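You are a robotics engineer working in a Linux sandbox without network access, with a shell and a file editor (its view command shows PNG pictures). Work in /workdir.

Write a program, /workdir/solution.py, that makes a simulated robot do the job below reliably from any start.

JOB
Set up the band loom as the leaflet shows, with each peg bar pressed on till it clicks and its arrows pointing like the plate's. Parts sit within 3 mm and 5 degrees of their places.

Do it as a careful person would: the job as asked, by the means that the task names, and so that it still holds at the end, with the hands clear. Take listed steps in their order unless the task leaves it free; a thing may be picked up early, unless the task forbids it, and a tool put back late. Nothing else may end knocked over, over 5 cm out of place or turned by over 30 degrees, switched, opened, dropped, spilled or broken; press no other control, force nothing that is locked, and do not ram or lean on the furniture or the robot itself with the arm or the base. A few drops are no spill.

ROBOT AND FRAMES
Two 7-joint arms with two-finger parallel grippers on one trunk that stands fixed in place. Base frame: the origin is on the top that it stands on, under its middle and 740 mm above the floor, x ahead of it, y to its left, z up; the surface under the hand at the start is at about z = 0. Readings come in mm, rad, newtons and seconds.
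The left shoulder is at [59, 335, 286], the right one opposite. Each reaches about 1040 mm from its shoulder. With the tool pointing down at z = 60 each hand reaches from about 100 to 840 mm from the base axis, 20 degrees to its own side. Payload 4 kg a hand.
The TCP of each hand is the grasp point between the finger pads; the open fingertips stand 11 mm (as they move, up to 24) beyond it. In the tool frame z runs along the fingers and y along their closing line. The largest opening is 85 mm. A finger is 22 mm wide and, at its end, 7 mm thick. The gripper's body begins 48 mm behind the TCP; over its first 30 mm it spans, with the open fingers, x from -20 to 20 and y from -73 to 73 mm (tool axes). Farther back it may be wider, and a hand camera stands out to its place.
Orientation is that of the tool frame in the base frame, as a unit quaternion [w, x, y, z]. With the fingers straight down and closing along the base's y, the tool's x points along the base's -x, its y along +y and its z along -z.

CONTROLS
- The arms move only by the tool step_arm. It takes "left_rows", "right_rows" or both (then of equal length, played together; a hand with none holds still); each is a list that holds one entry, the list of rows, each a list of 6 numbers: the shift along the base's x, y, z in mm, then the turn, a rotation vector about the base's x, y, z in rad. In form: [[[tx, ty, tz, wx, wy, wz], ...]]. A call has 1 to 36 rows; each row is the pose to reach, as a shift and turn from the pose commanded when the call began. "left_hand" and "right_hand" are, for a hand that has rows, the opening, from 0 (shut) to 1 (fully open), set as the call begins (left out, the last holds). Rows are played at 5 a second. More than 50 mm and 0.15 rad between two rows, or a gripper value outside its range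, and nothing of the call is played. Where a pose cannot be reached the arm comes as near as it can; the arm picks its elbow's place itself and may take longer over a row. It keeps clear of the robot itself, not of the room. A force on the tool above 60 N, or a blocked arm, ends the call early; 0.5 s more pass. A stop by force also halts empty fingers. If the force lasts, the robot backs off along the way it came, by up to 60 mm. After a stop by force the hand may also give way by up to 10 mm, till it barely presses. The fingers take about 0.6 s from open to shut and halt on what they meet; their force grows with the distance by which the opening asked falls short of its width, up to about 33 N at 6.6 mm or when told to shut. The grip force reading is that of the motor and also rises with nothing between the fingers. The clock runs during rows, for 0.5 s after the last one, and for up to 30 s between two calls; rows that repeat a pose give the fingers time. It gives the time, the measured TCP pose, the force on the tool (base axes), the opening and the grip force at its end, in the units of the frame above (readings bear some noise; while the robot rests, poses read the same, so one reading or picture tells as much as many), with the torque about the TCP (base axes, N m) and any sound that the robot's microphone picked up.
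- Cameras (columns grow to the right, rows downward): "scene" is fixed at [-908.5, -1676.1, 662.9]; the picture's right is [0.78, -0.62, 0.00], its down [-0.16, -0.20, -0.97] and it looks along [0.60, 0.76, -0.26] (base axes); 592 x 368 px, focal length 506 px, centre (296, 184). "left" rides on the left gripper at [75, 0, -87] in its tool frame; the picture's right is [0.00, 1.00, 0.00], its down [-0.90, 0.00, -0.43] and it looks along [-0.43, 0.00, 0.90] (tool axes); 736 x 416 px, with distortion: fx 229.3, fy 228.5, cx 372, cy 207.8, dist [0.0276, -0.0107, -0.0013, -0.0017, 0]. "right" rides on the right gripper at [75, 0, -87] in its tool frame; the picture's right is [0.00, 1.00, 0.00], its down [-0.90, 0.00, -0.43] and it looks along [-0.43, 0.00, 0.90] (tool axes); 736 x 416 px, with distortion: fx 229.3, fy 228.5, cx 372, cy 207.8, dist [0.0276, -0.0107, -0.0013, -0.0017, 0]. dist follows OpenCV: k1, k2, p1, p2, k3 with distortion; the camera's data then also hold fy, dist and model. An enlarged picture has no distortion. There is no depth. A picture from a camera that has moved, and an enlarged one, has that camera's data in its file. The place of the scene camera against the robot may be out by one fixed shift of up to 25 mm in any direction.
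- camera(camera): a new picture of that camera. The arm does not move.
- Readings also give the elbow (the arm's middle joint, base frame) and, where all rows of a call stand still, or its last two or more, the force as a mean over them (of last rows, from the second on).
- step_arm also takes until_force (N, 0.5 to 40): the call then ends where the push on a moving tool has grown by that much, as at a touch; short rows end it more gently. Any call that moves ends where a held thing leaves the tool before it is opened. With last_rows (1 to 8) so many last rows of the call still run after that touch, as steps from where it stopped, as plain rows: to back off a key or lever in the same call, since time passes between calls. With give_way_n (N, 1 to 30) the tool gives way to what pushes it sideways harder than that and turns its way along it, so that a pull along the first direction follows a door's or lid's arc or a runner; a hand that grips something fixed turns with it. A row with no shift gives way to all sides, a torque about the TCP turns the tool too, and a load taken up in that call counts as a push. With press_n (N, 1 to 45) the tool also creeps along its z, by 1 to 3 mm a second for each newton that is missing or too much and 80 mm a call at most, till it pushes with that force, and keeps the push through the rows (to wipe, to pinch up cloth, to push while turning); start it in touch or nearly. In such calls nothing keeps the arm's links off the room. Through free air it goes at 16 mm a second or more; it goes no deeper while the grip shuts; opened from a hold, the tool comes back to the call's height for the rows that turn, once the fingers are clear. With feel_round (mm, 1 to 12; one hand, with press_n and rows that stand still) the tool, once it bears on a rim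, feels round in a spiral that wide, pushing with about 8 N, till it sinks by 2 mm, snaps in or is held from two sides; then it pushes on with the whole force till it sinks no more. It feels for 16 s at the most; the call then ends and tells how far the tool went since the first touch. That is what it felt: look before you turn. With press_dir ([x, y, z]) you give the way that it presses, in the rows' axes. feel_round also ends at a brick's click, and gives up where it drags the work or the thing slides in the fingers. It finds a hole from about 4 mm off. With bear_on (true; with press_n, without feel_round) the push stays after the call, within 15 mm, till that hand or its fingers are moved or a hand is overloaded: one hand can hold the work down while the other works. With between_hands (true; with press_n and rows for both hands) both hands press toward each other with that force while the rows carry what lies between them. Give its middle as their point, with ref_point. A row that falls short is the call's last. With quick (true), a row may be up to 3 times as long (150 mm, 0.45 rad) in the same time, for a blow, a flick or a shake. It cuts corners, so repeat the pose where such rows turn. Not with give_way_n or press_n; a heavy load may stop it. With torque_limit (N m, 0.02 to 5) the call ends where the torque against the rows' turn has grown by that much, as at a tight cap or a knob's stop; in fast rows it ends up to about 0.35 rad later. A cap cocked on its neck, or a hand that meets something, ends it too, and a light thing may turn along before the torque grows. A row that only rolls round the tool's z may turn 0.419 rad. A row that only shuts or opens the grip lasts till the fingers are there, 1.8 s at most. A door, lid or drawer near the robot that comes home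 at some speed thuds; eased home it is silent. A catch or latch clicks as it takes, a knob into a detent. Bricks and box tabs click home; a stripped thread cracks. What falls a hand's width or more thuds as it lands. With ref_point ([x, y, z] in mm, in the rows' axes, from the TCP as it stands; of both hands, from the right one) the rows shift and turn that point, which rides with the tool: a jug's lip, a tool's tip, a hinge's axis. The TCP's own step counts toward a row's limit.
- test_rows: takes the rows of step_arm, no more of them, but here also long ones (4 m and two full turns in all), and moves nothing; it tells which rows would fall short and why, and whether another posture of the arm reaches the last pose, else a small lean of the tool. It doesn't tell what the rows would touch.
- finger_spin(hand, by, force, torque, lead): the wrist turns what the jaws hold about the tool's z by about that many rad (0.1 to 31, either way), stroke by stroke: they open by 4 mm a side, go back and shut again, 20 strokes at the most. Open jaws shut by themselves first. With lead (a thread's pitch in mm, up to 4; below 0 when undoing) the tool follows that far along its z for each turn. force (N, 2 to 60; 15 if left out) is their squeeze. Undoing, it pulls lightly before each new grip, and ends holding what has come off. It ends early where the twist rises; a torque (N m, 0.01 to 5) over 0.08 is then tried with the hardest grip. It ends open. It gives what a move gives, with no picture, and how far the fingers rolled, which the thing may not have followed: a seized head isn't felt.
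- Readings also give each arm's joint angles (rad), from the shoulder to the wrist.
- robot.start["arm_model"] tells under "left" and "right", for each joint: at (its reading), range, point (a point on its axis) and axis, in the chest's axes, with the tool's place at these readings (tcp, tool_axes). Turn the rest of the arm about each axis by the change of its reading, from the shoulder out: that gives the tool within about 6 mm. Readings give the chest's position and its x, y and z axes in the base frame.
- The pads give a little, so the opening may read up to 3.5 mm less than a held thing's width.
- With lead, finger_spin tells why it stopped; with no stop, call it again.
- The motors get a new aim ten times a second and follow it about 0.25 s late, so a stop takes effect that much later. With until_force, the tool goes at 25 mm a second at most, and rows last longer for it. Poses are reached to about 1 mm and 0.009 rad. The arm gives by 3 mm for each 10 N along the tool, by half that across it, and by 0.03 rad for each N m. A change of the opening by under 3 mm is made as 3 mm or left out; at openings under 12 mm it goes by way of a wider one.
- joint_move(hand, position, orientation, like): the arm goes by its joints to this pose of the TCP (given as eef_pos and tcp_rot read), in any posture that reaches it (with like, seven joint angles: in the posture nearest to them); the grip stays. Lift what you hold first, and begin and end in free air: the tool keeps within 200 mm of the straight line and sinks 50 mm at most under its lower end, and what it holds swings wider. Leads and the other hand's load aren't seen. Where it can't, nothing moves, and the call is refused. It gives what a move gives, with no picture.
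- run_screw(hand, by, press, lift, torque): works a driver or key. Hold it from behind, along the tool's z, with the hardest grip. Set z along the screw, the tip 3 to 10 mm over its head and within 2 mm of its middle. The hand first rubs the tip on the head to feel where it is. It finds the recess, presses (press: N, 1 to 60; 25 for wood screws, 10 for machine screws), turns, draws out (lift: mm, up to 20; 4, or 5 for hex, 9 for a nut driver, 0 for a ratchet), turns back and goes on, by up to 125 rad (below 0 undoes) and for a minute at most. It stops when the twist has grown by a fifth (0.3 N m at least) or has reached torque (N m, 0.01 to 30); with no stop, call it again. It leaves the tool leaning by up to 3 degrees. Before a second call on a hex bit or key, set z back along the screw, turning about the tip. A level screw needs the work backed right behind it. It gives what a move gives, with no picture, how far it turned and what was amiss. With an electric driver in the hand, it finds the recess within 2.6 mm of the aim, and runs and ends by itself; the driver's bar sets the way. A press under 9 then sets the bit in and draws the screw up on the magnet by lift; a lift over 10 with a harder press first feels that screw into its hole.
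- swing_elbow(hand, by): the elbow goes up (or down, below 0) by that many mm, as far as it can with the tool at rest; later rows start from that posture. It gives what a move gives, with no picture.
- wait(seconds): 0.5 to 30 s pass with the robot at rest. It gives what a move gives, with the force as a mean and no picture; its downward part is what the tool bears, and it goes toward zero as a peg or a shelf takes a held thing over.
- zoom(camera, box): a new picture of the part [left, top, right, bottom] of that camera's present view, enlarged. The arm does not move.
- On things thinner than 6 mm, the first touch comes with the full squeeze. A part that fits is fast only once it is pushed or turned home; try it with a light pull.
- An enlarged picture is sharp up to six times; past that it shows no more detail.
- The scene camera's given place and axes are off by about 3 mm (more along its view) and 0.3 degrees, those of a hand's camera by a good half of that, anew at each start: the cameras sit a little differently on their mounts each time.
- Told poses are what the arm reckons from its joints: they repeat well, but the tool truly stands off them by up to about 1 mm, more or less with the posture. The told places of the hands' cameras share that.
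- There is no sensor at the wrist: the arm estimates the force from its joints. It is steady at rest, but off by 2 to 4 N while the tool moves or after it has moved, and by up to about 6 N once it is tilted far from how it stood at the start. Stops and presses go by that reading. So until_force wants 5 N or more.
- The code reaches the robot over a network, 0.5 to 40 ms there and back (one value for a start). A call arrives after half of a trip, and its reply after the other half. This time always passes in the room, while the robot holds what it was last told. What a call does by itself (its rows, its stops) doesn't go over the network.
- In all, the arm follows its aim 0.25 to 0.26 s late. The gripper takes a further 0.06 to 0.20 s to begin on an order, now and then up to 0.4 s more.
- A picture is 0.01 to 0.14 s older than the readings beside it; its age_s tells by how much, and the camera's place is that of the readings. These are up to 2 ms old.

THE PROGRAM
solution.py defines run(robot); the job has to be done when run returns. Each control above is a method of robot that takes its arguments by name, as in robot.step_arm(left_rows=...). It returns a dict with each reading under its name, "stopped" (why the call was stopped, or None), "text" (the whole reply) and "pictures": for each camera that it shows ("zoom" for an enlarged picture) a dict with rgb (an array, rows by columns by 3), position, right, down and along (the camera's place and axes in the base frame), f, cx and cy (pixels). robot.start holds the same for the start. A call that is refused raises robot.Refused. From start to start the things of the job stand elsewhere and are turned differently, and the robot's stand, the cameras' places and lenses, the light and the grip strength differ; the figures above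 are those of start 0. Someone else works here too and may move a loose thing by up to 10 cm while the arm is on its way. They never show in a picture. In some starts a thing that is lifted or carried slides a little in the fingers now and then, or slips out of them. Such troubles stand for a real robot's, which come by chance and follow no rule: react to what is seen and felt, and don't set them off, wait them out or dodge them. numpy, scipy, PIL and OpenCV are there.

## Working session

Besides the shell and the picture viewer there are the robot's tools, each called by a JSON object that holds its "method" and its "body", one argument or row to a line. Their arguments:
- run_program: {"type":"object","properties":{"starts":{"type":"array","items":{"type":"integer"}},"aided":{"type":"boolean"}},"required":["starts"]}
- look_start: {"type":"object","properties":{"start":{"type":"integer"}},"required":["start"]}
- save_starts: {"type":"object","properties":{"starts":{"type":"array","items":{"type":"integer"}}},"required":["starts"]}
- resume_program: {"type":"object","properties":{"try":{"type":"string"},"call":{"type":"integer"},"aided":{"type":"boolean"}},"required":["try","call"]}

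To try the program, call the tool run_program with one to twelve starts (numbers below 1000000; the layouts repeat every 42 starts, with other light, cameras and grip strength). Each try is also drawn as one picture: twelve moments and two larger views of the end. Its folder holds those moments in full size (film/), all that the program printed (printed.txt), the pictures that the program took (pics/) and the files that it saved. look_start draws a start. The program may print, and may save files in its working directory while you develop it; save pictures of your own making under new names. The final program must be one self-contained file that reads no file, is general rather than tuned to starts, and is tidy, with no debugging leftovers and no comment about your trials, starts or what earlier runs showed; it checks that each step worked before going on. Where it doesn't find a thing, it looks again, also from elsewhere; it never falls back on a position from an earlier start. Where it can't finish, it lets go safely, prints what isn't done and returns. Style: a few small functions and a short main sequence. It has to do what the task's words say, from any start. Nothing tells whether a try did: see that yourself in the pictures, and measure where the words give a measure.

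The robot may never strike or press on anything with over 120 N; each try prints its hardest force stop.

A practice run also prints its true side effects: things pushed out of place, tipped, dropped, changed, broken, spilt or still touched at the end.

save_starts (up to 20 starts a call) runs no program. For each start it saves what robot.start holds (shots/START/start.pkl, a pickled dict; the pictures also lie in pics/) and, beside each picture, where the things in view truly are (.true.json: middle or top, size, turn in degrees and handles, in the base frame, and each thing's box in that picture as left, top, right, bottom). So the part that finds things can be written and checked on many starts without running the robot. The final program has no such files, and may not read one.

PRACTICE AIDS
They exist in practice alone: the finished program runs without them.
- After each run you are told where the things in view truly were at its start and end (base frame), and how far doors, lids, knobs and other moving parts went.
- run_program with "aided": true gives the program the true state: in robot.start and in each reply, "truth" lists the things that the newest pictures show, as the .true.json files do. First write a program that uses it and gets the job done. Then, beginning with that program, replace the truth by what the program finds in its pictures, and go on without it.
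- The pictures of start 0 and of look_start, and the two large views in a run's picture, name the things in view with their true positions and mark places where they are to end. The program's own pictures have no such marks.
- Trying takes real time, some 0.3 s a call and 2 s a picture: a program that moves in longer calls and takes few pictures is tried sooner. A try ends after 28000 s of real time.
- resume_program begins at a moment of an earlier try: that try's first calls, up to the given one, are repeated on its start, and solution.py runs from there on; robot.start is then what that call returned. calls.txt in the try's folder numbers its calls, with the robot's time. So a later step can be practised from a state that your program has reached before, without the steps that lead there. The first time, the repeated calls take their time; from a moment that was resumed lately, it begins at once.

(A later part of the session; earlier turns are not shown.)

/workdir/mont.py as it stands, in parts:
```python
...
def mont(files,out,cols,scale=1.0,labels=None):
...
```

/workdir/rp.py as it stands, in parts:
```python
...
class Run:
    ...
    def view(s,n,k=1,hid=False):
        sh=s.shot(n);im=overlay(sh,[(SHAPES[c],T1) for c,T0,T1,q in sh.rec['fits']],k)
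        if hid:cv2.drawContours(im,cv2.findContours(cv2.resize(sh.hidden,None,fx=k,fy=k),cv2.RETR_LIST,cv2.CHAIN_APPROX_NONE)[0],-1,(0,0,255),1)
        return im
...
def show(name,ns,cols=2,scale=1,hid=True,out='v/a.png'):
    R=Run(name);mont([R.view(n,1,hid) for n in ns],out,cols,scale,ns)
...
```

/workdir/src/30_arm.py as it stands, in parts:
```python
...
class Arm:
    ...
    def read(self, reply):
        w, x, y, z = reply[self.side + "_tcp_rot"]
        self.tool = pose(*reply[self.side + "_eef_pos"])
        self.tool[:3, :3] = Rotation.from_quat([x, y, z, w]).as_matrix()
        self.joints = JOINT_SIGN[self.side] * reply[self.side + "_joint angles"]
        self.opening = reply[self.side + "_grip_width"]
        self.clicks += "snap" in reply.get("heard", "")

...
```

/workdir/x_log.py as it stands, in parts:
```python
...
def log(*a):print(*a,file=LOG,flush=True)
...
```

```bash
cd /workdir; cat rp.py; awk '/^== FLIP purple right \[124/{c++} c==1' runs/024_start34/log.txt | head -30 | cut -c1-200; echo; grep '^!!\|^==' runs/024_start40/log.txt | cut -c1-190 | sed -n '35,48p'
```

```text
from lib import *
class Run:
    def __init__(s,name):
        s.dir=glob.glob(f'/workdir/runs/{name}*')[0];s.D=pickle.load(open(s.dir+'/data.pkl','rb'));s.by={r['n']:r for r in s.D['shots']}
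    def shot(s,n):
        r=s.by[n];p=dict(r['pic'],rgb=cv2.imdecode(r['png'],1));sh=Shot(p,r['camera'] if 'camera' in r else camera_pose(p)@r['mount'],r['wood'])
        sh.draw(hand_shape(r['opening']),r['tool'],sh.hidden);sh.draw(COLUMNS,np.eye(4),sh.hidden);sh.rec=r;sh.tool=r['tool'];return sh
    def view(s,n,k=1,hid=False):
        sh=s.shot(n);im=overlay(sh,[(SHAPES[c],T1) for c,T0,T1,q in sh.rec['fits']],k)
        if hid:cv2.drawContours(im,cv2.findContours(cv2.resize(sh.hidden,None,fx=k,fy=k),cv2.RETR_LIST,cv2.CHAIN_APPROX_NONE)[0],-1,(0,0,255),1)
        return im
    def table(s,n):
        d=pickle.loads([t for k,t in s.D['tables'] if k<=n][-1]);tb=Table()
        if 'room' in d:d['walls'],d['leaflets'],d['filled']=d['room'][:2],d['room'][2:],range(d['filled'])
        tb.walls,tb.leaflets,tb.clutter,tb.plate,tb.left_wall=d['walls'],d['leaflets'],d['clutter'],d['plate'],d['left_wall'];tb.plate_at_first=tb.plate
        tb.loose=[Part(*p) for p in d['loose']];tb.filled=[SLOTS[k] for k in d['filled']];tb.joints=d['joints'];return tb
def show(name,ns,cols=2,scale=1,hid=True,out='v/a.png'):
    R=Run(name);mont([R.view(n,1,hid) for n in ns],out,cols,scale,ns)
PAL=np.array([(120,160,200),(255,255,255),(60,60,60),(0,255,0),(200,0,120),(180,100,255),(255,0,0),(0,255,255),(0,120,255),(160,160,0)],np.uint8)
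== FLIP purple right [124. 320.   8.  86.  -0.  90.] -> [255.  75.   0.   0.   0.  -0.] tool [140. 319.  24.  -4.  30. 180.] cost4.8 filled 10 cpu30
  #345 t506.3 step_ r n13 {'right_hand': 0.84} [154.8 317.   82.1] F [0.2 2.2 0.6] w 71.6 0.0  
        err [-0.19 -0.31 -0.18] [-0.13  0.05 -0.03] q [ 1.2  1.2 -0.2  0.8  0.6  1.5  1.1]
   pic 346 err [-0.19 -0.31 -0.18] [ 0.08 -0.02  0.04]
   note 346 [] 
  #347 t507.3 step_ r n2 {'right_hand': 0.84} [154.8 316.9  82.2] F [0.4 2.  0.4] w 71.6 0.2  
        err [-0.19 -0.41 -0.08] [-0.04  0.16 -0.16] q [ 1.2  1.2 -0.2  0.8  0.6  1.5  1.1]
  #348 t508.0 step_ r n1  [154.8 316.9  82.2] F [0.5 2.  0.4] w 71.6 0.0  
        err [-0.19 -0.41 -0.08] [-0.04  0.16 -0.16] q [ 1.2  1.2 -0.2  0.8  0.6  1.5  1.1]
!! SETBACK the part is not where it was ['make_move', 'make_move', 'take', 'lies_as_expected']
  #349 t513.8 step_ r n25  [ 365.2 -330.6  579.6] F [-1.1  0.6 -0.7] w 71.6 0.1  
        err [-0.15 -0.6  -0.73] [-0.02  0.19  0.04] q [ 0.4 -0.2 -0.3  1.2 -0.1  1.8 -1.5]
  #350 t517.5 step_ l n12 {'left_hand': 1.0} [270.7 -46.7 289.9] F [-0.6 -0.1 -0.8] w 85.2 0.2  
        err [ 0.82 -0.15 -0.1 ] [0.21 0.09 0.03] q [-0.7  0.4 -0.5  1.5  0.2  1.3  1.1]
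   pic 351 err [ 0.82 -0.15 -0.1 ] [0.27 0.02 0.12]
   fit 351 plate d [ 0.19  1.38 -0.02 -0.07 -0.01  0.04] agr0.74
!! SEARCH {'purple': 1} [155. 317.  82.]
  #352 t520.2 step_ l n10 {'left_hand': 1.0} [200.  317.4 279.7] F [-1.2  1.3 -1.3] w 85.2 0.0  
        err [ 0.   0.4 -0.3] [ 0.19 -0.17  0.18] q [-0.  -0.4 -0.   2.2 -0.   1.3  2.3]
   pic 353 err [ 0.   0.4 -0.3] [ 0.25 -0.2   0.26]
   pic 354 err [ 0.   0.4 -0.3] [ 0.3  -0.18  0.25]
   note 354 [('purple', [137.0, 318.0], 0.93, 'new')] 
!! SEARCH end {}
next_move True cpu0.5

== SEAT pink left [ 430.  490.    0. -180.   -0.    0.] -> [375.  23.   8. -55.   0.   0.] tool [ 430.  490.   28. -180.   -0. -180.] cost2.4 filled 8 cpu37
!! SETBACK stopped in row 3 (left hand): the held thing left the tool ['make_move', 'make_move', 'seat', 'go_over', 'travel', 'check']
!! SEARCH {'pink': 1} [460. 405. 105.]
!! SEARCH end {}
== SEAT pink left [ 446.  446.   -0. -176.    0.   -0.] -> [378.  22.   8. -56.   0.   0.] tool [ 446.  446.   28.    4.   -0. -180.] cost2.9 filled 8 cpu38
== FLIP purple right [122. 341.   8.  86.  -0.  90.] -> [ 255.  291.    0. -120.    0.   -0.] tool [137. 340.  24.  -4.  30. 180.] cost6.3 filled 9 cpu40
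!! SETBACK the part is not where it was ['make_move', 'make_move', 'take', 'lies_as_expected']
!! SEARCH {'purple': 1} [152. 338.  82.]
!! SEARCH end {}
== FLIP purple right [122. 341.   8.  86.   0.  90.] -> [ 255.  291.    0. -120.   -0.   -0.] tool [137. 340.  24.  -4.  30. 180.] cost9.4 filled 9 cpu41
!! SETBACK the part is not where it was ['make_move', 'make_move', 'take', 'lies_as_expected']
!! SEARCH {'purple': 1} [153. 339.  83.]
!! SEARCH end {}
== FLIP purple left [319. 493.   8.  89.   0.  90.] -> [380. 415.   0. -60.   0.   0.] tool [335. 492.  24. 179. -30. 180.] cost5.4 filled 9 cpu43
```

```bash
cd /workdir; cat src/30_arm.py src/50_plan.py
```

```text
# ---------------------------------------------------------------- moving an arm

class Arm:
    """One arm with its gripper and camera."""

    def __init__(self, robot, side):
        self.robot, self.side, self.clicks = robot, side, 0
        self.read(robot.start)
        self.aim = self.tool        # the pose last commanded, from which rows count
        self.hover = None           # the pose from which the hand went down
        self.lens = robot.start["pictures"][side]
        self.eye = inv(self.tool) @ camera_pose(self.lens)
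        self.wood, self.calibrated = None, False
        self.load, self.in_hand = None, None    # the part in the fingers and its pose in the tool frame

    def read(self, reply):
        w, x, y, z = reply[self.side + "_tcp_rot"]
        self.tool = pose(*reply[self.side + "_eef_pos"])
        self.tool[:3, :3] = Rotation.from_quat([x, y, z, w]).as_matrix()
        self.joints = JOINT_SIGN[self.side] * reply[self.side + "_joint angles"]
        self.opening = reply[self.side + "_grip_width"]
        self.clicks += "snap" in reply.get("heard", "")

    def call(self, control, **arguments):
        """Makes a move; tells why it was stopped or refused, if it was."""
        try:
            reply = control(**arguments)
        except self.robot.Refused as refusal:
            return str(refusal)
        self.read(reply)
        return reply["stopped"]

    def posture(self):
        """The joint angles of the simple arm model at the present tool pose."""
        q = inverse(self.side, self.tool, self.joints[2])
        return q if np.abs(q - self.joints).max() < 0.3 else self.joints

    def play(self, poses, opening=None, step=49.0, **options):
        """Moves straight from pose to pose; tells why the arm stopped early, if it did."""
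        if opening is not None:
            options[self.side + "_hand"] = float(np.clip(opening / 85, 0, 1))
        poses = [T for a, b in zip([self.aim, *poses], poses) for T in straight(a, b, step)]
        for first in range(0, len(poses), 36):
            rows = poses[first:first + 36]
            options[self.side + "_rows"] = [[change(self.aim, T).tolist() for T in rows]]
            stopped = self.call(self.robot.step_arm, **options)
            far, turn = gap(self.tool, rows[-1])
            self.aim = self.tool if stopped or "press_n" in options or far > 3 or turn > 1.5 else rows[-1]
            if stopped:
                return stopped
        return None

    def grip(self, opening):
        """Sets the fingers, with the tool at rest."""
        return self.play([self.aim] * 2, opening)

    def back_off(self):
        """Goes back up to where the hand came down from."""
        return None if self.hover is None else self.play([self.hover], step=15)

    def set_joints(self, q, goal):
        x, y, z, w = Rotation.from_matrix(goal[:3, :3]).as_quat().tolist()
        stopped = self.call(self.robot.joint_move, hand=self.side, position=goal[:3, 3].tolist(),
                            orientation=[w, x, y, z], like=(JOINT_SIGN[self.side] * q).tolist())
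        self.aim = self.tool
        return stopped

    def follow(self, way, is_clear, then=(), opening=None):
        """Moves along a joint path, by rows if the elbow will behave and else by joint moves."""
        poses = forward(self.side, way)[0]
        rows, last, self.hover = [], self.aim, None
        for T, following in zip(poses, poses[1:]):
            far, turn = gap(last, following)
            if far > 47 or turn > 8.2:
                rows.append(last := T)
        rows.append(poses[-1])
        likely = predict(self.side, way[0], rows + list(then))
        smooth = np.abs(np.diff(likely[:len(rows) + 1], axis=0)).max() < 0.4
        if smooth and is_clear(likely[:len(rows) + 1], likely[len(rows):]):
            return self.play(rows, opening)
        covered = np.r_[0, np.abs(np.diff(way, axis=0)).max(1).cumsum()]
        legs = int(covered[-1] / 0.8) + 1
        for k in range(1, legs + 1):
            i = np.abs(covered - covered[-1] * k / legs).argmin()
            if stopped := self.set_joints(way[i], poses[i]):
                return stopped
        return self.play([poses[-1]], opening)

    def zoom(self, at, span):
        size, f = np.array(self.lens["rgb"].shape[1::-1]), self.lens["f"]
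        local = apply(inv(self.tool @ self.eye), at[None])[0]
        half = size / size[1] * np.clip(span * f / local[2], 40, size[1] / 2)
        middle = np.clip(local[:2] / local[2] * f + (self.lens["cx"], self.lens["cy"]), half, size - half)
        box = np.r_[middle - half, middle + half].round().astype(int).tolist()
        return self.robot.zoom(camera=self.side, box=box)["pictures"]["zoom"]

    def look(self, at=None, span=75.0, hide_load=True):
        """A wide picture, or an enlarged one that shows at least this span round a point."""
        picture = self.robot.camera(camera=self.side)["pictures"][self.side] if at is None else self.zoom(at, span)
        turned = camera_pose(picture) @ inv(self.eye)
        self.tool = shifted(turned, (self.tool - turned)[:3, 3])
        if at is None and self.opening > 84 and not self.calibrated:
            self.calibrate(picture)
        shot = Shot(picture, self.tool @ self.eye, self.wood)
        shot.draw(hand_shape(self.opening), self.tool, shot.hidden)
        shot.draw(COLUMNS, np.eye(4), shot.hidden)
        if self.load and hide_load:
            shot.draw(SHAPES[self.load.colour], self.tool @ self.in_hand, shot.hidden)
        return shot

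    def calibrate(self, picture):
        """Learns the table's tint, and from the open finger pads where the camera truly sits."""
        self.wood = wood_tint(picture["rgb"])
        shot = Shot(picture, self.tool @ self.eye, self.wood)
        outer = [cuboid((4, 14), (s * 47.6, s * 72), (-50, 17)) for s in (1, -1)]
        roots = [cuboid((-15, 15), (s * 39, s * 72), (-50, -18)) for s in (1, -1)]
        shot.draw(outer + roots, self.tool, shot.hidden)
        pads, agreed = shot.fit(pad_shape(), "dark", self.tool, (5, 5, 5, 1e-4, 1e-4, 1e-4), (10, 6, 4, 3, 3))
        self.calibrated = agreed > 0.6
        if self.calibrated:
            self.eye = inv(self.tool) @ shifted(shot.camera, (self.tool - pads)[:3, 3])

    def blocks(self, q):
        """This arm as an obstacle to the other one."""
        (T,), (elbow,) = forward(self.side, q[None])
        wrist = T[:3, 3] - HAND * T[:3, 2]
        return [rod(SHOULDER[self.side], elbow, 75), rod(elbow, wrist, 65), rod(wrist, T[:3, 3], 60),
                block(T @ pose(20, 0, -70), (80, 75, 95), 15)]


def straight(start, goal, step):
    """Poses along the straight way to a goal, close enough together for rows."""
    d = change(start, goal)
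    n = int(max(norm(d[:3]) / step, norm(d[3:]) / 0.147)) + 1
    return [twist(np.r_[start[:3, 3], 0, 0, 0] + d * k / n) @ shifted(start, -start[:3, 3]) for k in range(1, n + 1)]


def joint_line(*postures):
    legs = [np.linspace(a, b, int(np.abs(b - a).max() / 0.012) + 2)[1:] for a, b in zip(postures, postures[1:])]
    return np.vstack([postures[0]] + legs)

# ---------------------------------------------------------------- planning

HOVER = 60.0        # how far from a grip or a place the hand stops to look
TIP_GAP = 2.0       # between the fingertips and what a part stands on


@dataclass(eq=False)
class Grip:
    tool: np.ndarray    # in the part's frame
    width: float
    opening: float      # before the grip and after it
    cost: float = 0.0
    slack: float = 3.0  # how far the shut fingers may be from the width
    margin: float = 1.5     # kept between the fingers and other things


@dataclass(eq=False)
class Move:
    """A part is taken with a grip, let go at a pose, and then rests at a pose."""
    arm: Arm
    part: Part
    grip: Grip
    release: np.ndarray
    rest: np.ndarray
    slot: Slot | None       # None for a free spot on the table
    cost: float


def is_upright(part):
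    return part.pose[2, 2] > 0.9 and not part.askew


def is_overturned(part):
    return part.pose[2, 2] < -0.9


def flip_angle(part):
    """Turned this far and let go, a part drops onto its next side."""
    return 80 if is_overturned(part) else 65


def pinch(part, frame, width, tilt, play=14, aside=0.0, tip_z=None):
    """Two grips, one for each camera side, along the y of a level frame and leaning toward its x."""
    lean = np.radians(tilt)
    tip_z = TIP_GAP + 11 * abs(np.sin(lean)) if tip_z is None else tip_z
    tips = frame @ pose(aside, 0, tip_z, pitch=tilt)
    return [Grip(inv(part.pose) @ tips @ pose(z=fingertip(width), yaw=yaw) @ DOWN, width, min(width + play, 85), abs(lean))
            for yaw in (0, 180)]


def placing_grips(part):
    """Upright grips from above, with which a part can go straight to its slot."""
    if not is_upright(part):
        return []
    if part.colour in PEGS:
        return pinch(part, part.pose, 16, 0, tip_z=3.0)
    if part.colour == "orange":
        return pinch(part, part.pose, 12, 0)
    grips = pinch(part, part.pose, 54, 0, tip_z=10.0)
    grips[1].cost += 1      # from this side the camera gets a poorer view of the plate
    return grips


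def lying_frame(part):
    """A level frame on the edge over which a part tips toward upright, with x toward the side that rises."""
    frame = pose(*part.centre[:2], yaw=heading(part.pose, 0 if is_overturned(part) else 2))
    return frame @ pose(apply(inv(frame) @ part.pose, CORNERS[part.colour])[:, 0].min())


def flipping_grips(part):
    """Grips on the ends of that edge, as deep as the table allows before and after the flip."""
    frame, grips = lying_frame(part), []
    width = np.ptp(apply(inv(frame) @ part.pose, CORNERS[part.colour])[:, 1])
    for tilt in (10, 20, 30, 40):
        a, b = np.radians([tilt, flip_angle(part) - tilt])
        back, aside = np.linalg.solve([[np.cos(a), -np.sin(a)], [np.cos(b), np.sin(b)]], TIP_GAP + 11 * np.sin([a, b]))
        x, z = back * np.sin(a) + aside * np.cos(a), back * np.cos(a) - aside * np.sin(a)
        grips += [replace(grip, cost=abs(tilt - 28) / 25) for grip in pinch(part, frame, width, tilt, 12, x, z)]
    return grips


def jaw_room(tips, opening, blocks):
    """How far both fingers and the space between them are from obstacles."""
    balls = [ball for ball in hand_balls(opening) if ball[2] > -20]
    balls += [(x, y, fingertip(opening) - 3.5, 3.5) for x in (-7.5, 7.5) for y in np.linspace(-opening, opening, 9) / 2]
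    tool, balls = tips @ pose(z=fingertip(opening)) @ DOWN, np.array(balls)
    return clearance(apply(tool, balls[:, :3])[None], balls[:, 3], blocks)[0]


def deepest_grips(part, blocks, frame, tilt, cost, margin=1.5):
    """The grips along a level frame's y that go as far down on a part as its neighbours allow."""
    points = apply(part.pose, bulk(part.colour))
    lowest = points[:, 2].min() + TIP_GAP + 11 * abs(np.sin(np.radians(tilt)))
    for z, play in itertools.product(np.arange(lowest, points[:, 2].max(), 1.5), (14, 7)):
        local = apply(inv(frame @ pose(z=z, pitch=tilt)), points)
        held = local[(np.abs(local[:, 0]) < 11) & (local[:, 2] > 0)]
        if len(held) < 20 or min(np.ptp(held[:, 0]) / 2, held[:, 2].max()) < 4 or np.ptp(held[:, 1]) > 82:
            break
        width, middle = np.ptp(held[:, 1]), frame @ pose(y=(held[:, 1].min() + held[:, 1].max()) / 2)
        if jaw_room(middle @ pose(z=z, pitch=tilt), min(width + play, 85), blocks) > margin:
            cost += (z - lowest) / 6 + max(8 - held[:, 2].max(), 0) / 2
            return [replace(grip, cost=grip.cost + cost + (14 + width - grip.opening) / 7, slack=85, margin=margin)
                    for grip in pinch(part, middle, width, tilt, play, tip_z=z)]
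    return []


def shifting_grips(table, part):
    """Any grips that will do to carry a part to a better spot. The fingers just fit into the lanes between the rows."""
    blocks = [b for b in table.obstacles(part) if b is TABLE or clearance(part.centre[None, None], 90, [b]) < 0]
    grips, square = [], heading(part.pose, int(abs(part.pose[2, 0]) > 0.8))
    for turn, x, tilt in itertools.product((0, 90, 22, -22, 45, -45), range(-30, 31, 15), range(-52, 53, 13)):
        skew = abs(x) + abs(turn) % 90
        if skew < 25 or part.colour not in CUPS:    # a cup squirts out of a grip on its corner
            grips += deepest_grips(part, blocks, pose(*part.centre[:2], yaw=square + turn) @ pose(x), tilt, skew / 20)
    for y in LANES if part.askew else ():
        grips += deepest_grips(part, blocks, table.plate @ pose(y=y, yaw=90), 0, 0, margin=0.0)
    return grips


def approach(tool, shares=(1, 0.7, 0.45, 0.25, 0.1, 0)):
    """Poses from the hover down to a tool pose, or to each of several."""
    back = UP - tool[..., :3, 2]
    back *= HOVER / norm(back, axis=-1, keepdims=True)
    return np.stack([shifted(tool, share * back) for share in shares], -3)


def hover_costs(side, start, tools):
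    """For each tool pose and elbow swing: the postures above it and at it, and the cost of going there."""
    ends = inverse(side, approach(tools, (1, 0))[:, None], np.array(SWINGS)[:, None])
    hover = ends[:, :, 0]
    slack = np.minimum(hover - JOINT_LOW, JOINT_HIGH - hover).min(-1)
    cost = 0.5 * norm(hover - start, axis=-1) + 0.5 * np.abs(hover[..., 2]) + 4 * np.maximum(0.2 - slack, 0)
    return ends, np.where(within_limits(ends).all(-1), cost, np.inf)


def stances(side, start, tools, opening, blocks, margin=1.5, extra=0.0):
    """Yields cost, index and hover posture of the tool poses that the arm can go down to, cheapest first."""
    ends, costs = hover_costs(side, start, tools)
    costs = costs + np.reshape(extra, (-1, 1))
    hand, ready = hand_balls(opening), []
    for k in np.argsort(costs.min(1))[:np.isfinite(costs.min(1)).sum()]:
        while ready and ready[0][0] <= costs[k].min():
            yield heapq.heappop(ready)
        if (clearance(apply(approach(tools[k]), hand[:, :3]), hand[:, 3], blocks) < [8] + [margin] * 5).any():
            continue
        swings = np.flatnonzero(np.isfinite(costs[k]))
        room = clearance(*robot_balls(side, ends[k, swings].reshape(-1, 7), hand[-1:]), blocks).reshape(-1, 2).min(1)
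        totals = costs[k, swings] + np.where(room > 10, np.maximum(40 - room, 0) / 12, np.inf)
        if np.isfinite(totals.min()):
            heapq.heappush(ready, (totals.min(), k, ends[k, swings[totals.argmin()], 0]))
    yield from sorted(ready)


def free_spots(table, part, keep_from):
    """Places on the table with their costs; those near a part and the plate, with room around, are cheap."""
    grid = [(x, table.plate[1, 3] + y) for x in range(130, 620, 25) for y in range(-375, 500, 25)]
    spots = np.c_[np.vstack([part.centre[:2], grid]), np.full(len(grid) + 1, 15.0)]
    blocks = [b for b in table.obstacles(part) if b is not TABLE]
    blocks += [b for slot in LEAFLET[-1] for b in part_blocks(slot.colour, table.plate @ slot.place)]
    blocks += [block(pose(*place), (0, 0, 0), 110) for place in keep_from]
    room = clearance(spots[:, None], 0, blocks) - np.ptp(CORNERS[part.colour][:, 0]) / 2
    far_from_all = clearance(spots[:, None] + 60 * UP, 0, table.fixtures())
    cost = (norm(spots - table.plate[:3, 3], axis=1) + norm(spots - part.centre, axis=1)) / 400
    cost += np.maximum(30 - room, 0) / 40 + np.maximum(140 - far_from_all, 0) / 60
    chosen = []
    for k in np.argsort(cost):
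        if room[k] > 5 and (norm(spots[chosen] - spots[k], axis=1) > (45 if len(chosen) < 24 else 70)).all():
            chosen.append(k)
    return zip(spots[chosen], cost[chosen]), blocks


def table_goals(table, part, flip=False, keep_from=()):
    """Poses at the release and at rest, and costs, that put a part on a free spot."""
    if flip:
        on_edge = inv(lying_frame(part)) @ part.pose
        release, rest = (pose(8, z=z, pitch=-turn) @ on_edge for turn, z in ((flip_angle(part), 1), (90, 0)))
    else:
        rest = shifted(part.pose, -np.r_[part.centre[:2], apply(part.pose, CORNERS[part.colour])[:, 2].min()])
        release = shifted(rest, UP)
    spots, blocks = free_spots(table, part, keep_from)
    goals = [(pose(x, y, yaw=yaw), cost + table.failures((x, y, 25), 35)) for (x, y, _), cost in spots
             for yaw in range(0, 360, 30)]
    balls = np.vstack([load_balls(part.colour, T) for T in (release, rest)])
    rooms = clearance(apply(np.reshape([T for T, _ in goals], (-1, 4, 4)), balls[:, :3]), balls[:, 3], blocks)
    return [(T @ release, T @ rest, cost) for (T, cost), room in zip(goals, rooms) if room > 14]


def moves(arms, table, part, grips, goals, slot=None):
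    """Yields the ways to take a part to the goals, cheapest first."""
    def picks(arm, blocks):
        for grip in grips:
            tool = part.pose @ grip.tool
            for cost, _, posture in stances(arm.side, arm.joints, tool[None], grip.opening, blocks, grip.margin):
                yield cost + grip.cost + 3 * sum(max(gap(tool, failed)) < 12 for failed in table.failed), grip, posture

    def ends(arm, blocks, cost, grip, posture):
        releases, rests, costs = map(np.array, zip(*goals))
        for total, k, _ in stances(arm.side, posture, releases @ grip.tool, release_opening(grip, slot), blocks,
                                   0.0 if slot else 1.5, cost + costs):
            yield Move(arm, part, grip, releases[k], rests[k], slot, total)

    ways = []
    for arm in arms if goals else ():
        blocks = np.array(table.obstacles(part) + other_arm(arms, arm))
        ways += [ends(arm, blocks, *pick) for pick in sorted(picks(arm, blocks), key=lambda pick: pick[0])[:8]]
    return heapq.merge(*ways, key=lambda move: move.cost)


def release_opening(grip, slot):
    """Among the rows of pegs the fingers may only just let go."""
    return grip.width + 4 if slot else grip.opening


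def parked(side):
    """The posture in which an arm waits, high above the table."""
    return np.array([0, -0.15, 0, 1.15, 0, 1.8, 1.57 if side == "left" else -1.57])


def other_arm(arms, arm):
    other = arms[arms[0] is arm]
    return other.blocks(parked(other.side))


def varied(moves):
    """Leaves out the moves that end much like an earlier one."""
    ends = []
    for move in itertools.islice(moves, 1500):
        alike = [turn for far, turn in (gap(move.rest, end) for end in ends) if far < 30]
        if len(alike) < 3 and min(alike, default=180) > 40:
            ends.append(move.rest)
            yield move


def placings(arms, table, slot, margin=0.0):
    """Yields the arms and grips that could hold a part in its slot, if no loose part were in the way."""
    part, blocks = Part(slot.colour, table.plate @ slot.place), [TABLE] + table.fixtures()
    for arm, grip in itertools.product(arms, placing_grips(part)):
        if any(stances(arm.side, arm.joints, (part.pose @ grip.tool)[None], release_opening(grip, slot),
                       blocks + other_arm(arms, arm), min(margin, 2))):
            yield arm, grip


def can_reach(arms, table, slot, margin=0.0):
    balls = load_balls(slot.colour, table.plate @ slot.place)
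    room = clearance(balls[None, :, :3], balls[:, 3], table.fixtures())[0]
    return room > margin and any(placings(arms, table, slot, margin))


def handy_goals(arms, table, slot, goals):
    """The goals from which an arm could take a part on to its slot."""
    rests = np.reshape([rest for _, rest, _ in goals], (-1, 4, 4))
    handy = [np.isfinite(hover_costs(arm.side, arm.joints, rests @ grip.tool)[1]).any(1)
             for arm, grip in placings(arms, table, slot)]
    return [goal for goal, *ways in zip(goals, *handy) if any(ways)]


def plan(arms, table, part, slot, steps):
    """The first of at most so many moves that bring a part to its slot, with the cost of all; or None."""
    goal = table.plate @ slot.place
    direct = next(moves(arms, table, part, placing_grips(part), [(goal, goal, 0)], slot), None)
    if steps == 1 or direct and table.failures(part.centre, 35) < 2:
        return direct
    flip, found = steps == 2 + is_overturned(part) and not is_upright(part), []
    grips = flipping_grips(part) if flip else shifting_grips(table, part)
    goals = table_goals(table, part, flip)
    goals = handy_goals(arms, table, slot, goals) if steps == 2 else goals
    for k, move in enumerate(varied(moves(arms, table, part, grips, goals))):
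        if k >= (24 if not found else 8 if steps == 2 else 3):
            break
        before, part.pose = part.pose, move.rest
        following = plan(arms, table, part, slot, steps - 1)
        part.pose = before
        if following:
            move.cost += following.cost + (following.arm is not move.arm)
            found.append(move)
    return min(found, key=lambda move: move.cost, default=direct)


def direct_moves(arms, table, slots):
    """Yields first moves that lead to filling one of the slots, the simplest first."""
    def order(part):
        return table.failures(part.centre, 40) // 2, not is_upright(part), norm(part.centre - table.plate[:3, 3])

    slots = [slot for slot in slots if can_reach(arms, table, slot)]
    for slot, steps in itertools.product(slots, (2, 3)):
        for part in sorted(table.loose, key=order):
            fits = part.colour == slot.colour and not part.askew and table.is_vacant(slot, part)
            if fits and (move := plan(arms, table, part, slot, steps + is_overturned(part))):
                yield move


def clearing_moves(arms, table, parts, keep_from=()):
    """Yields moves that just take one of the parts to a free spot."""
    for part in parts:
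        goals = table_goals(table, part, keep_from=keep_from)
        yield from itertools.islice(moves(arms, table, part, shifting_grips(table, part), goals), 1)


def next_move(arms, table, slots):
    """Fetches what lies askew, else works toward the slots, else clears what may be in the way; or None."""
    colours = {slot.colour for slot in slots}
    wanted = [part.centre for part in table.loose if part.colour in colours]
    wanted += [(table.plate @ slot.place)[:3, 3] for slot in slots]
    in_the_way = [part for part in table.loose if any(0 < norm(part.centre - place) < 130 for place in wanted)]
    return next(itertools.chain(clearing_moves(arms, table, [part for part in table.loose if part.askew]),
                                direct_moves(arms, table, slots), clearing_moves(arms, table, in_the_way, wanted)), None)


def roomy_places(arms, table, slots):
    """Yields poses of the plate, close to its first one, at which all the slots can be reached."""
    trial = copy.copy(table)
    others = table.fixtures() + [b for part in table.loose for b in part_blocks(part.colour, part.pose)]
    slides = itertools.product(range(-42, 43, 6), range(-42, 43, 6), (0, 10, -10, 20, -20))
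    for x, y, yaw in sorted(slides, key=lambda slide: norm(slide) + abs(slide[2]) / 2):
        trial.plate = shifted(table.plate_at_first @ pose(yaw=yaw), (x, y, 0))
        rim = apply(trial.plate, bulk("plate")[::9])
        if (np.hypot(x, y) < 43 and clearance(rim[None], 0, others)[0] > 4
                and all(can_reach(arms, trial, slot, 6) for slot in slots)):
            yield trial.plate
```

```bash
cd /workdir; python3 -c "
from rp import *
show('024_start34',[346,354],2,1)
"; cat src/25_room.py | head -50; grep -n "COLUMNS\|TRUNK" src/*.py
```

```text
# ---------------------------------------------------------------- the room, from wide pictures

CELL = 5
GRID = np.stack(np.meshgrid(np.arange(-100.0, 1000, CELL), np.arange(-1100.0, 1100, CELL), 0, indexing="ij"), -1)[:, :, 0]


@lru_cache(16)
def from_above(shot):
    """A picture's colours and labels (-1 where unseen) on a grid over the table."""
    uv = shot.project(GRID)
    rgb = sample(shot.rgb, uv)
    return rgb, np.where(sample(1 - shot.hidden, uv) > 0, shot.distances(rgb).argmin(0), -1)


def morph(mask, operation, rows, columns):
    return cv2.morphologyEx(mask.astype(np.uint8), operation, np.ones((rows, columns), np.uint8)) > 0


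def patches(mask):
    """The grid points of each connected patch."""
    count, index = cv2.connectedComponents(mask.astype(np.uint8))
    return [GRID[index == k][:, :2].astype(np.float32) for k in range(1, count)]


def find_wall(shots, axis, beyond):
    """Where the table ends along x or y: at the farthest long dark line with paler paint behind it."""
    junction = np.zeros(GRID.shape[:2], bool)
    for shot in shots:
        rgb, labels = from_above(shot)
        blue, light = raw_tint(rgb)[..., 1] - shot.wood[1], np.log(rgb[..., 1] + 4)
        blue_before, blue_behind, light_before, light_behind, label_before, label_behind = (
            np.roll(image, cells, axis) for image in (blue, light, labels) for cells in (4, -3))
        junction |= ((label_before == WOOD) & (label_behind >= 0) & (blue_behind - blue_before > 0.06)
                     & ((light_before + light_behind) / 2 - light > 0.12))
    length = morph(junction, cv2.MORPH_DILATE, 2 - axis, 1 + axis).sum(1 - axis) * CELL
    places = GRID[:, 0, 0] if axis == 0 else GRID[0, :, 1]
    long = places[(length >= np.clip(0.8 * length[places > beyond].max(), 100, 300)) & (places > beyond)]
    return long[-1] - 3 * CELL if len(long) else beyond


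def find_leaflets(shots, back_wall):
    """Obstacles for the leaflets, which lean back from a long white edge on the table."""
    front = np.zeros(GRID.shape[:2], bool)
    for shot in shots:
        labels = from_above(shot)[1]
        covered = sum(np.roll(labels != WOOD, -cells, 0) for cells in range(16)) >= 14
        front |= (labels == PAPER) & (np.roll(labels, -1, 0) == PAPER) & (np.roll(labels, 1, 0) == WOOD) & covered
    front = morph(morph(front & (GRID[..., 0] > 300), cv2.MORPH_DILATE, 3, 1), cv2.MORPH_OPEN, 1, 15)
    leaflets = []
src/20_kin.py:115:TRUNK = [rod((0, 0, -40), (0, 0, 15), 64), block(pose(-22, 0, 87), (102, 25, 18), 10),
src/20_kin.py:117:TRUNK += [rod((60, y, 0), (60, y, 200), 54) for y in (330, -330)]
src/20_kin.py:118:TRUNK += [rod((60, y, 230), (60, y, 300), 68) for y in (330, -330)]
src/20_kin.py:121:COLUMNS = [prism(arc(60, y, 52), 0, 330) for y in (330, -330)] + [prism(arc(0, 0, 58), 0, 50), cuboid((-125, 85), (-30, 30), (60, 110))]
src/30_arm.py:108:        shot.draw(COLUMNS, np.eye(4), shot.hidden)
src/40_table.py:25:        return TRUNK + self.walls + self.leaflets + self.clutter
```

View /workdir/v/a.png

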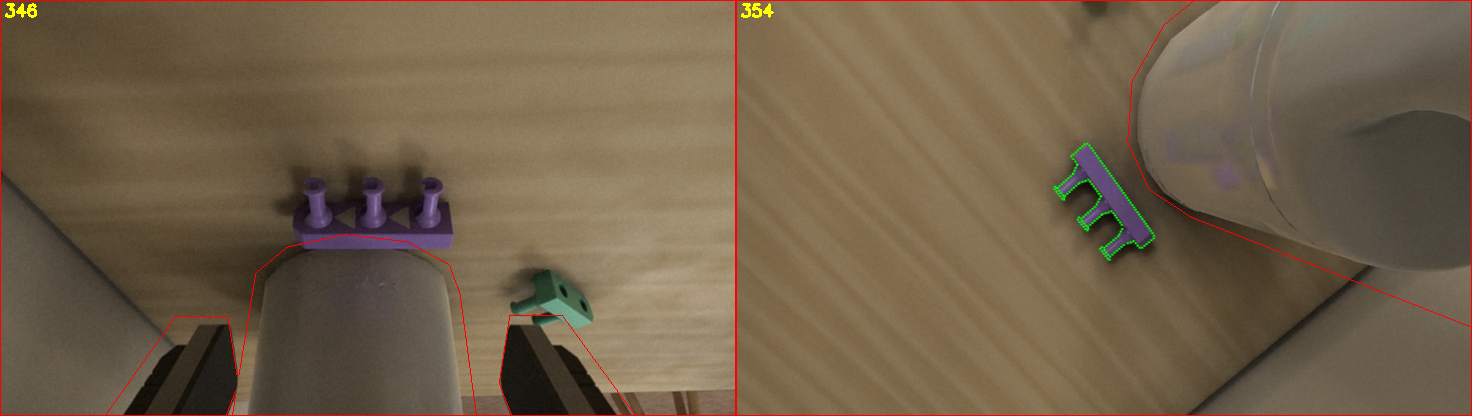

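```bash
cd /workdir; cat > t_nw.py <<'E'
from rp import *
import sys,re
ims=[];labs=[]
for d in sorted(sum([glob.glob('runs/%s*'%a) for a in sys.argv[1:]],[])):
    L=open(d+'/log.txt').read().split('\n');R=None;seen=set()
    for i,l in enumerate(L):
        if l.startswith('!! SETBACK the part is not where') or l.startswith('!! SETBACK the plate is not where'):
            n=[int(x.split()[1]) for x in L[max(0,i-40):i] if x.startswith('   pic')][-1]
            mv=[x for x in L[:i] if x.startswith('==')][-1]
            key=mv.split('[')[1][:9]
            k2=tuple(np.round(np.array(mv.split('[')[1].split(']')[0].split()[:2],float)/12))
            if k2 in seen:continue
            seen.add(k2)
            R=R or Run(d[5:]);ims.append(R.view(n,1,True));labs.append(f'{d[-2:]} {n} {mv[3:14]} {l[15:20]}')
            print(d[5:],n,mv[:70],l[11:30])
for k in range(0,len(ims),12):mont(ims[k:k+12],'v/a%d.png'%(k//12),3,0.7,labs[k:k+12])
E
python3 t_nw.py 023 024
```

```text
023_start18 465 == SHIFT pink right [77. 75.  8. 48. -0. 90.] -> [192. 129.   8.  78.  the part is not whe
023_start19 221 == SEAT purple left [ 305.  -65.    0. -120.   -0.   -0.] -> [401. 198 the part is not whe
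023_start23 541 == SHIFT orange left [154. 382.   0.   1.  -0.   0.] -> [130. 160.   0 the part is not whe
023_start25 121 == SEAT green right [ 334. -189.   -0.    4.    0.   -0.] -> [321.  97 the part is not whe
023_start26 36 == FLIP green right [ 437. -138.    8.    5.    0.   90.] -> [ 330. -1 the part is not whe
023_start27 341 == SHIFT purple left [104.   0.   8. -79.   0.  90.] -> [240.  28.   8 the part is not whe
024_start28 156 == FLIP purple right [142. -25.   8. 148.   0.  90.] -> [ 205.  114.   the part is not whe
024_start32 218 == FLIP pink right [ 266. -314.    8.  137.    0.   90.] -> [ 255. -26 the part is not whe
024_start33 58 == SEAT green left [305.  33.   0.  30.   0.   0.] -> [472. 264.   8.  the part is not whe
024_start34 346 == FLIP purple right [124. 320.   8.  86.  -0.  90.] -> [255.  75.   0 the part is not whe
024_start34 368 == FLIP purple right [124. 318.   8.  86.   0.  90.] -> [255.  75.   0 the part is not whe
024_start35 175 == SEAT purple right [ 255.  286.    0. -120.    0.   -0.] -> [457. 13 the part is not whe
024_start35 295 == FLIP pink left [83. 51.  8. 87.  0. 90.] -> [230.  12.   0. 180.    the part is not whe
024_start35 605 == SEAT yellow left [313. 611.  -0. 148.   0.  -0.] -> [411. 283.   0. the plate is not wh
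024_start38 550 == SEAT blue left [ 249. -348.   -0.  101.    0.    0.] -> [ 408. -216 the plate is not wh
024_start40 404 == FLIP purple right [122. 341.   8.  86.  -0.  90.] -> [ 255.  291.   the part is not whe
024_start41 203 == SEAT purple left [ 267. -190.    0.  -90.   -0.   -0.] -> [333. -12 the part is not whe
024_start41 587 == SHIFT green left [ 142.  373.    8. -150.    0.   90.] -> [ 261.  2 the part is not whe
```

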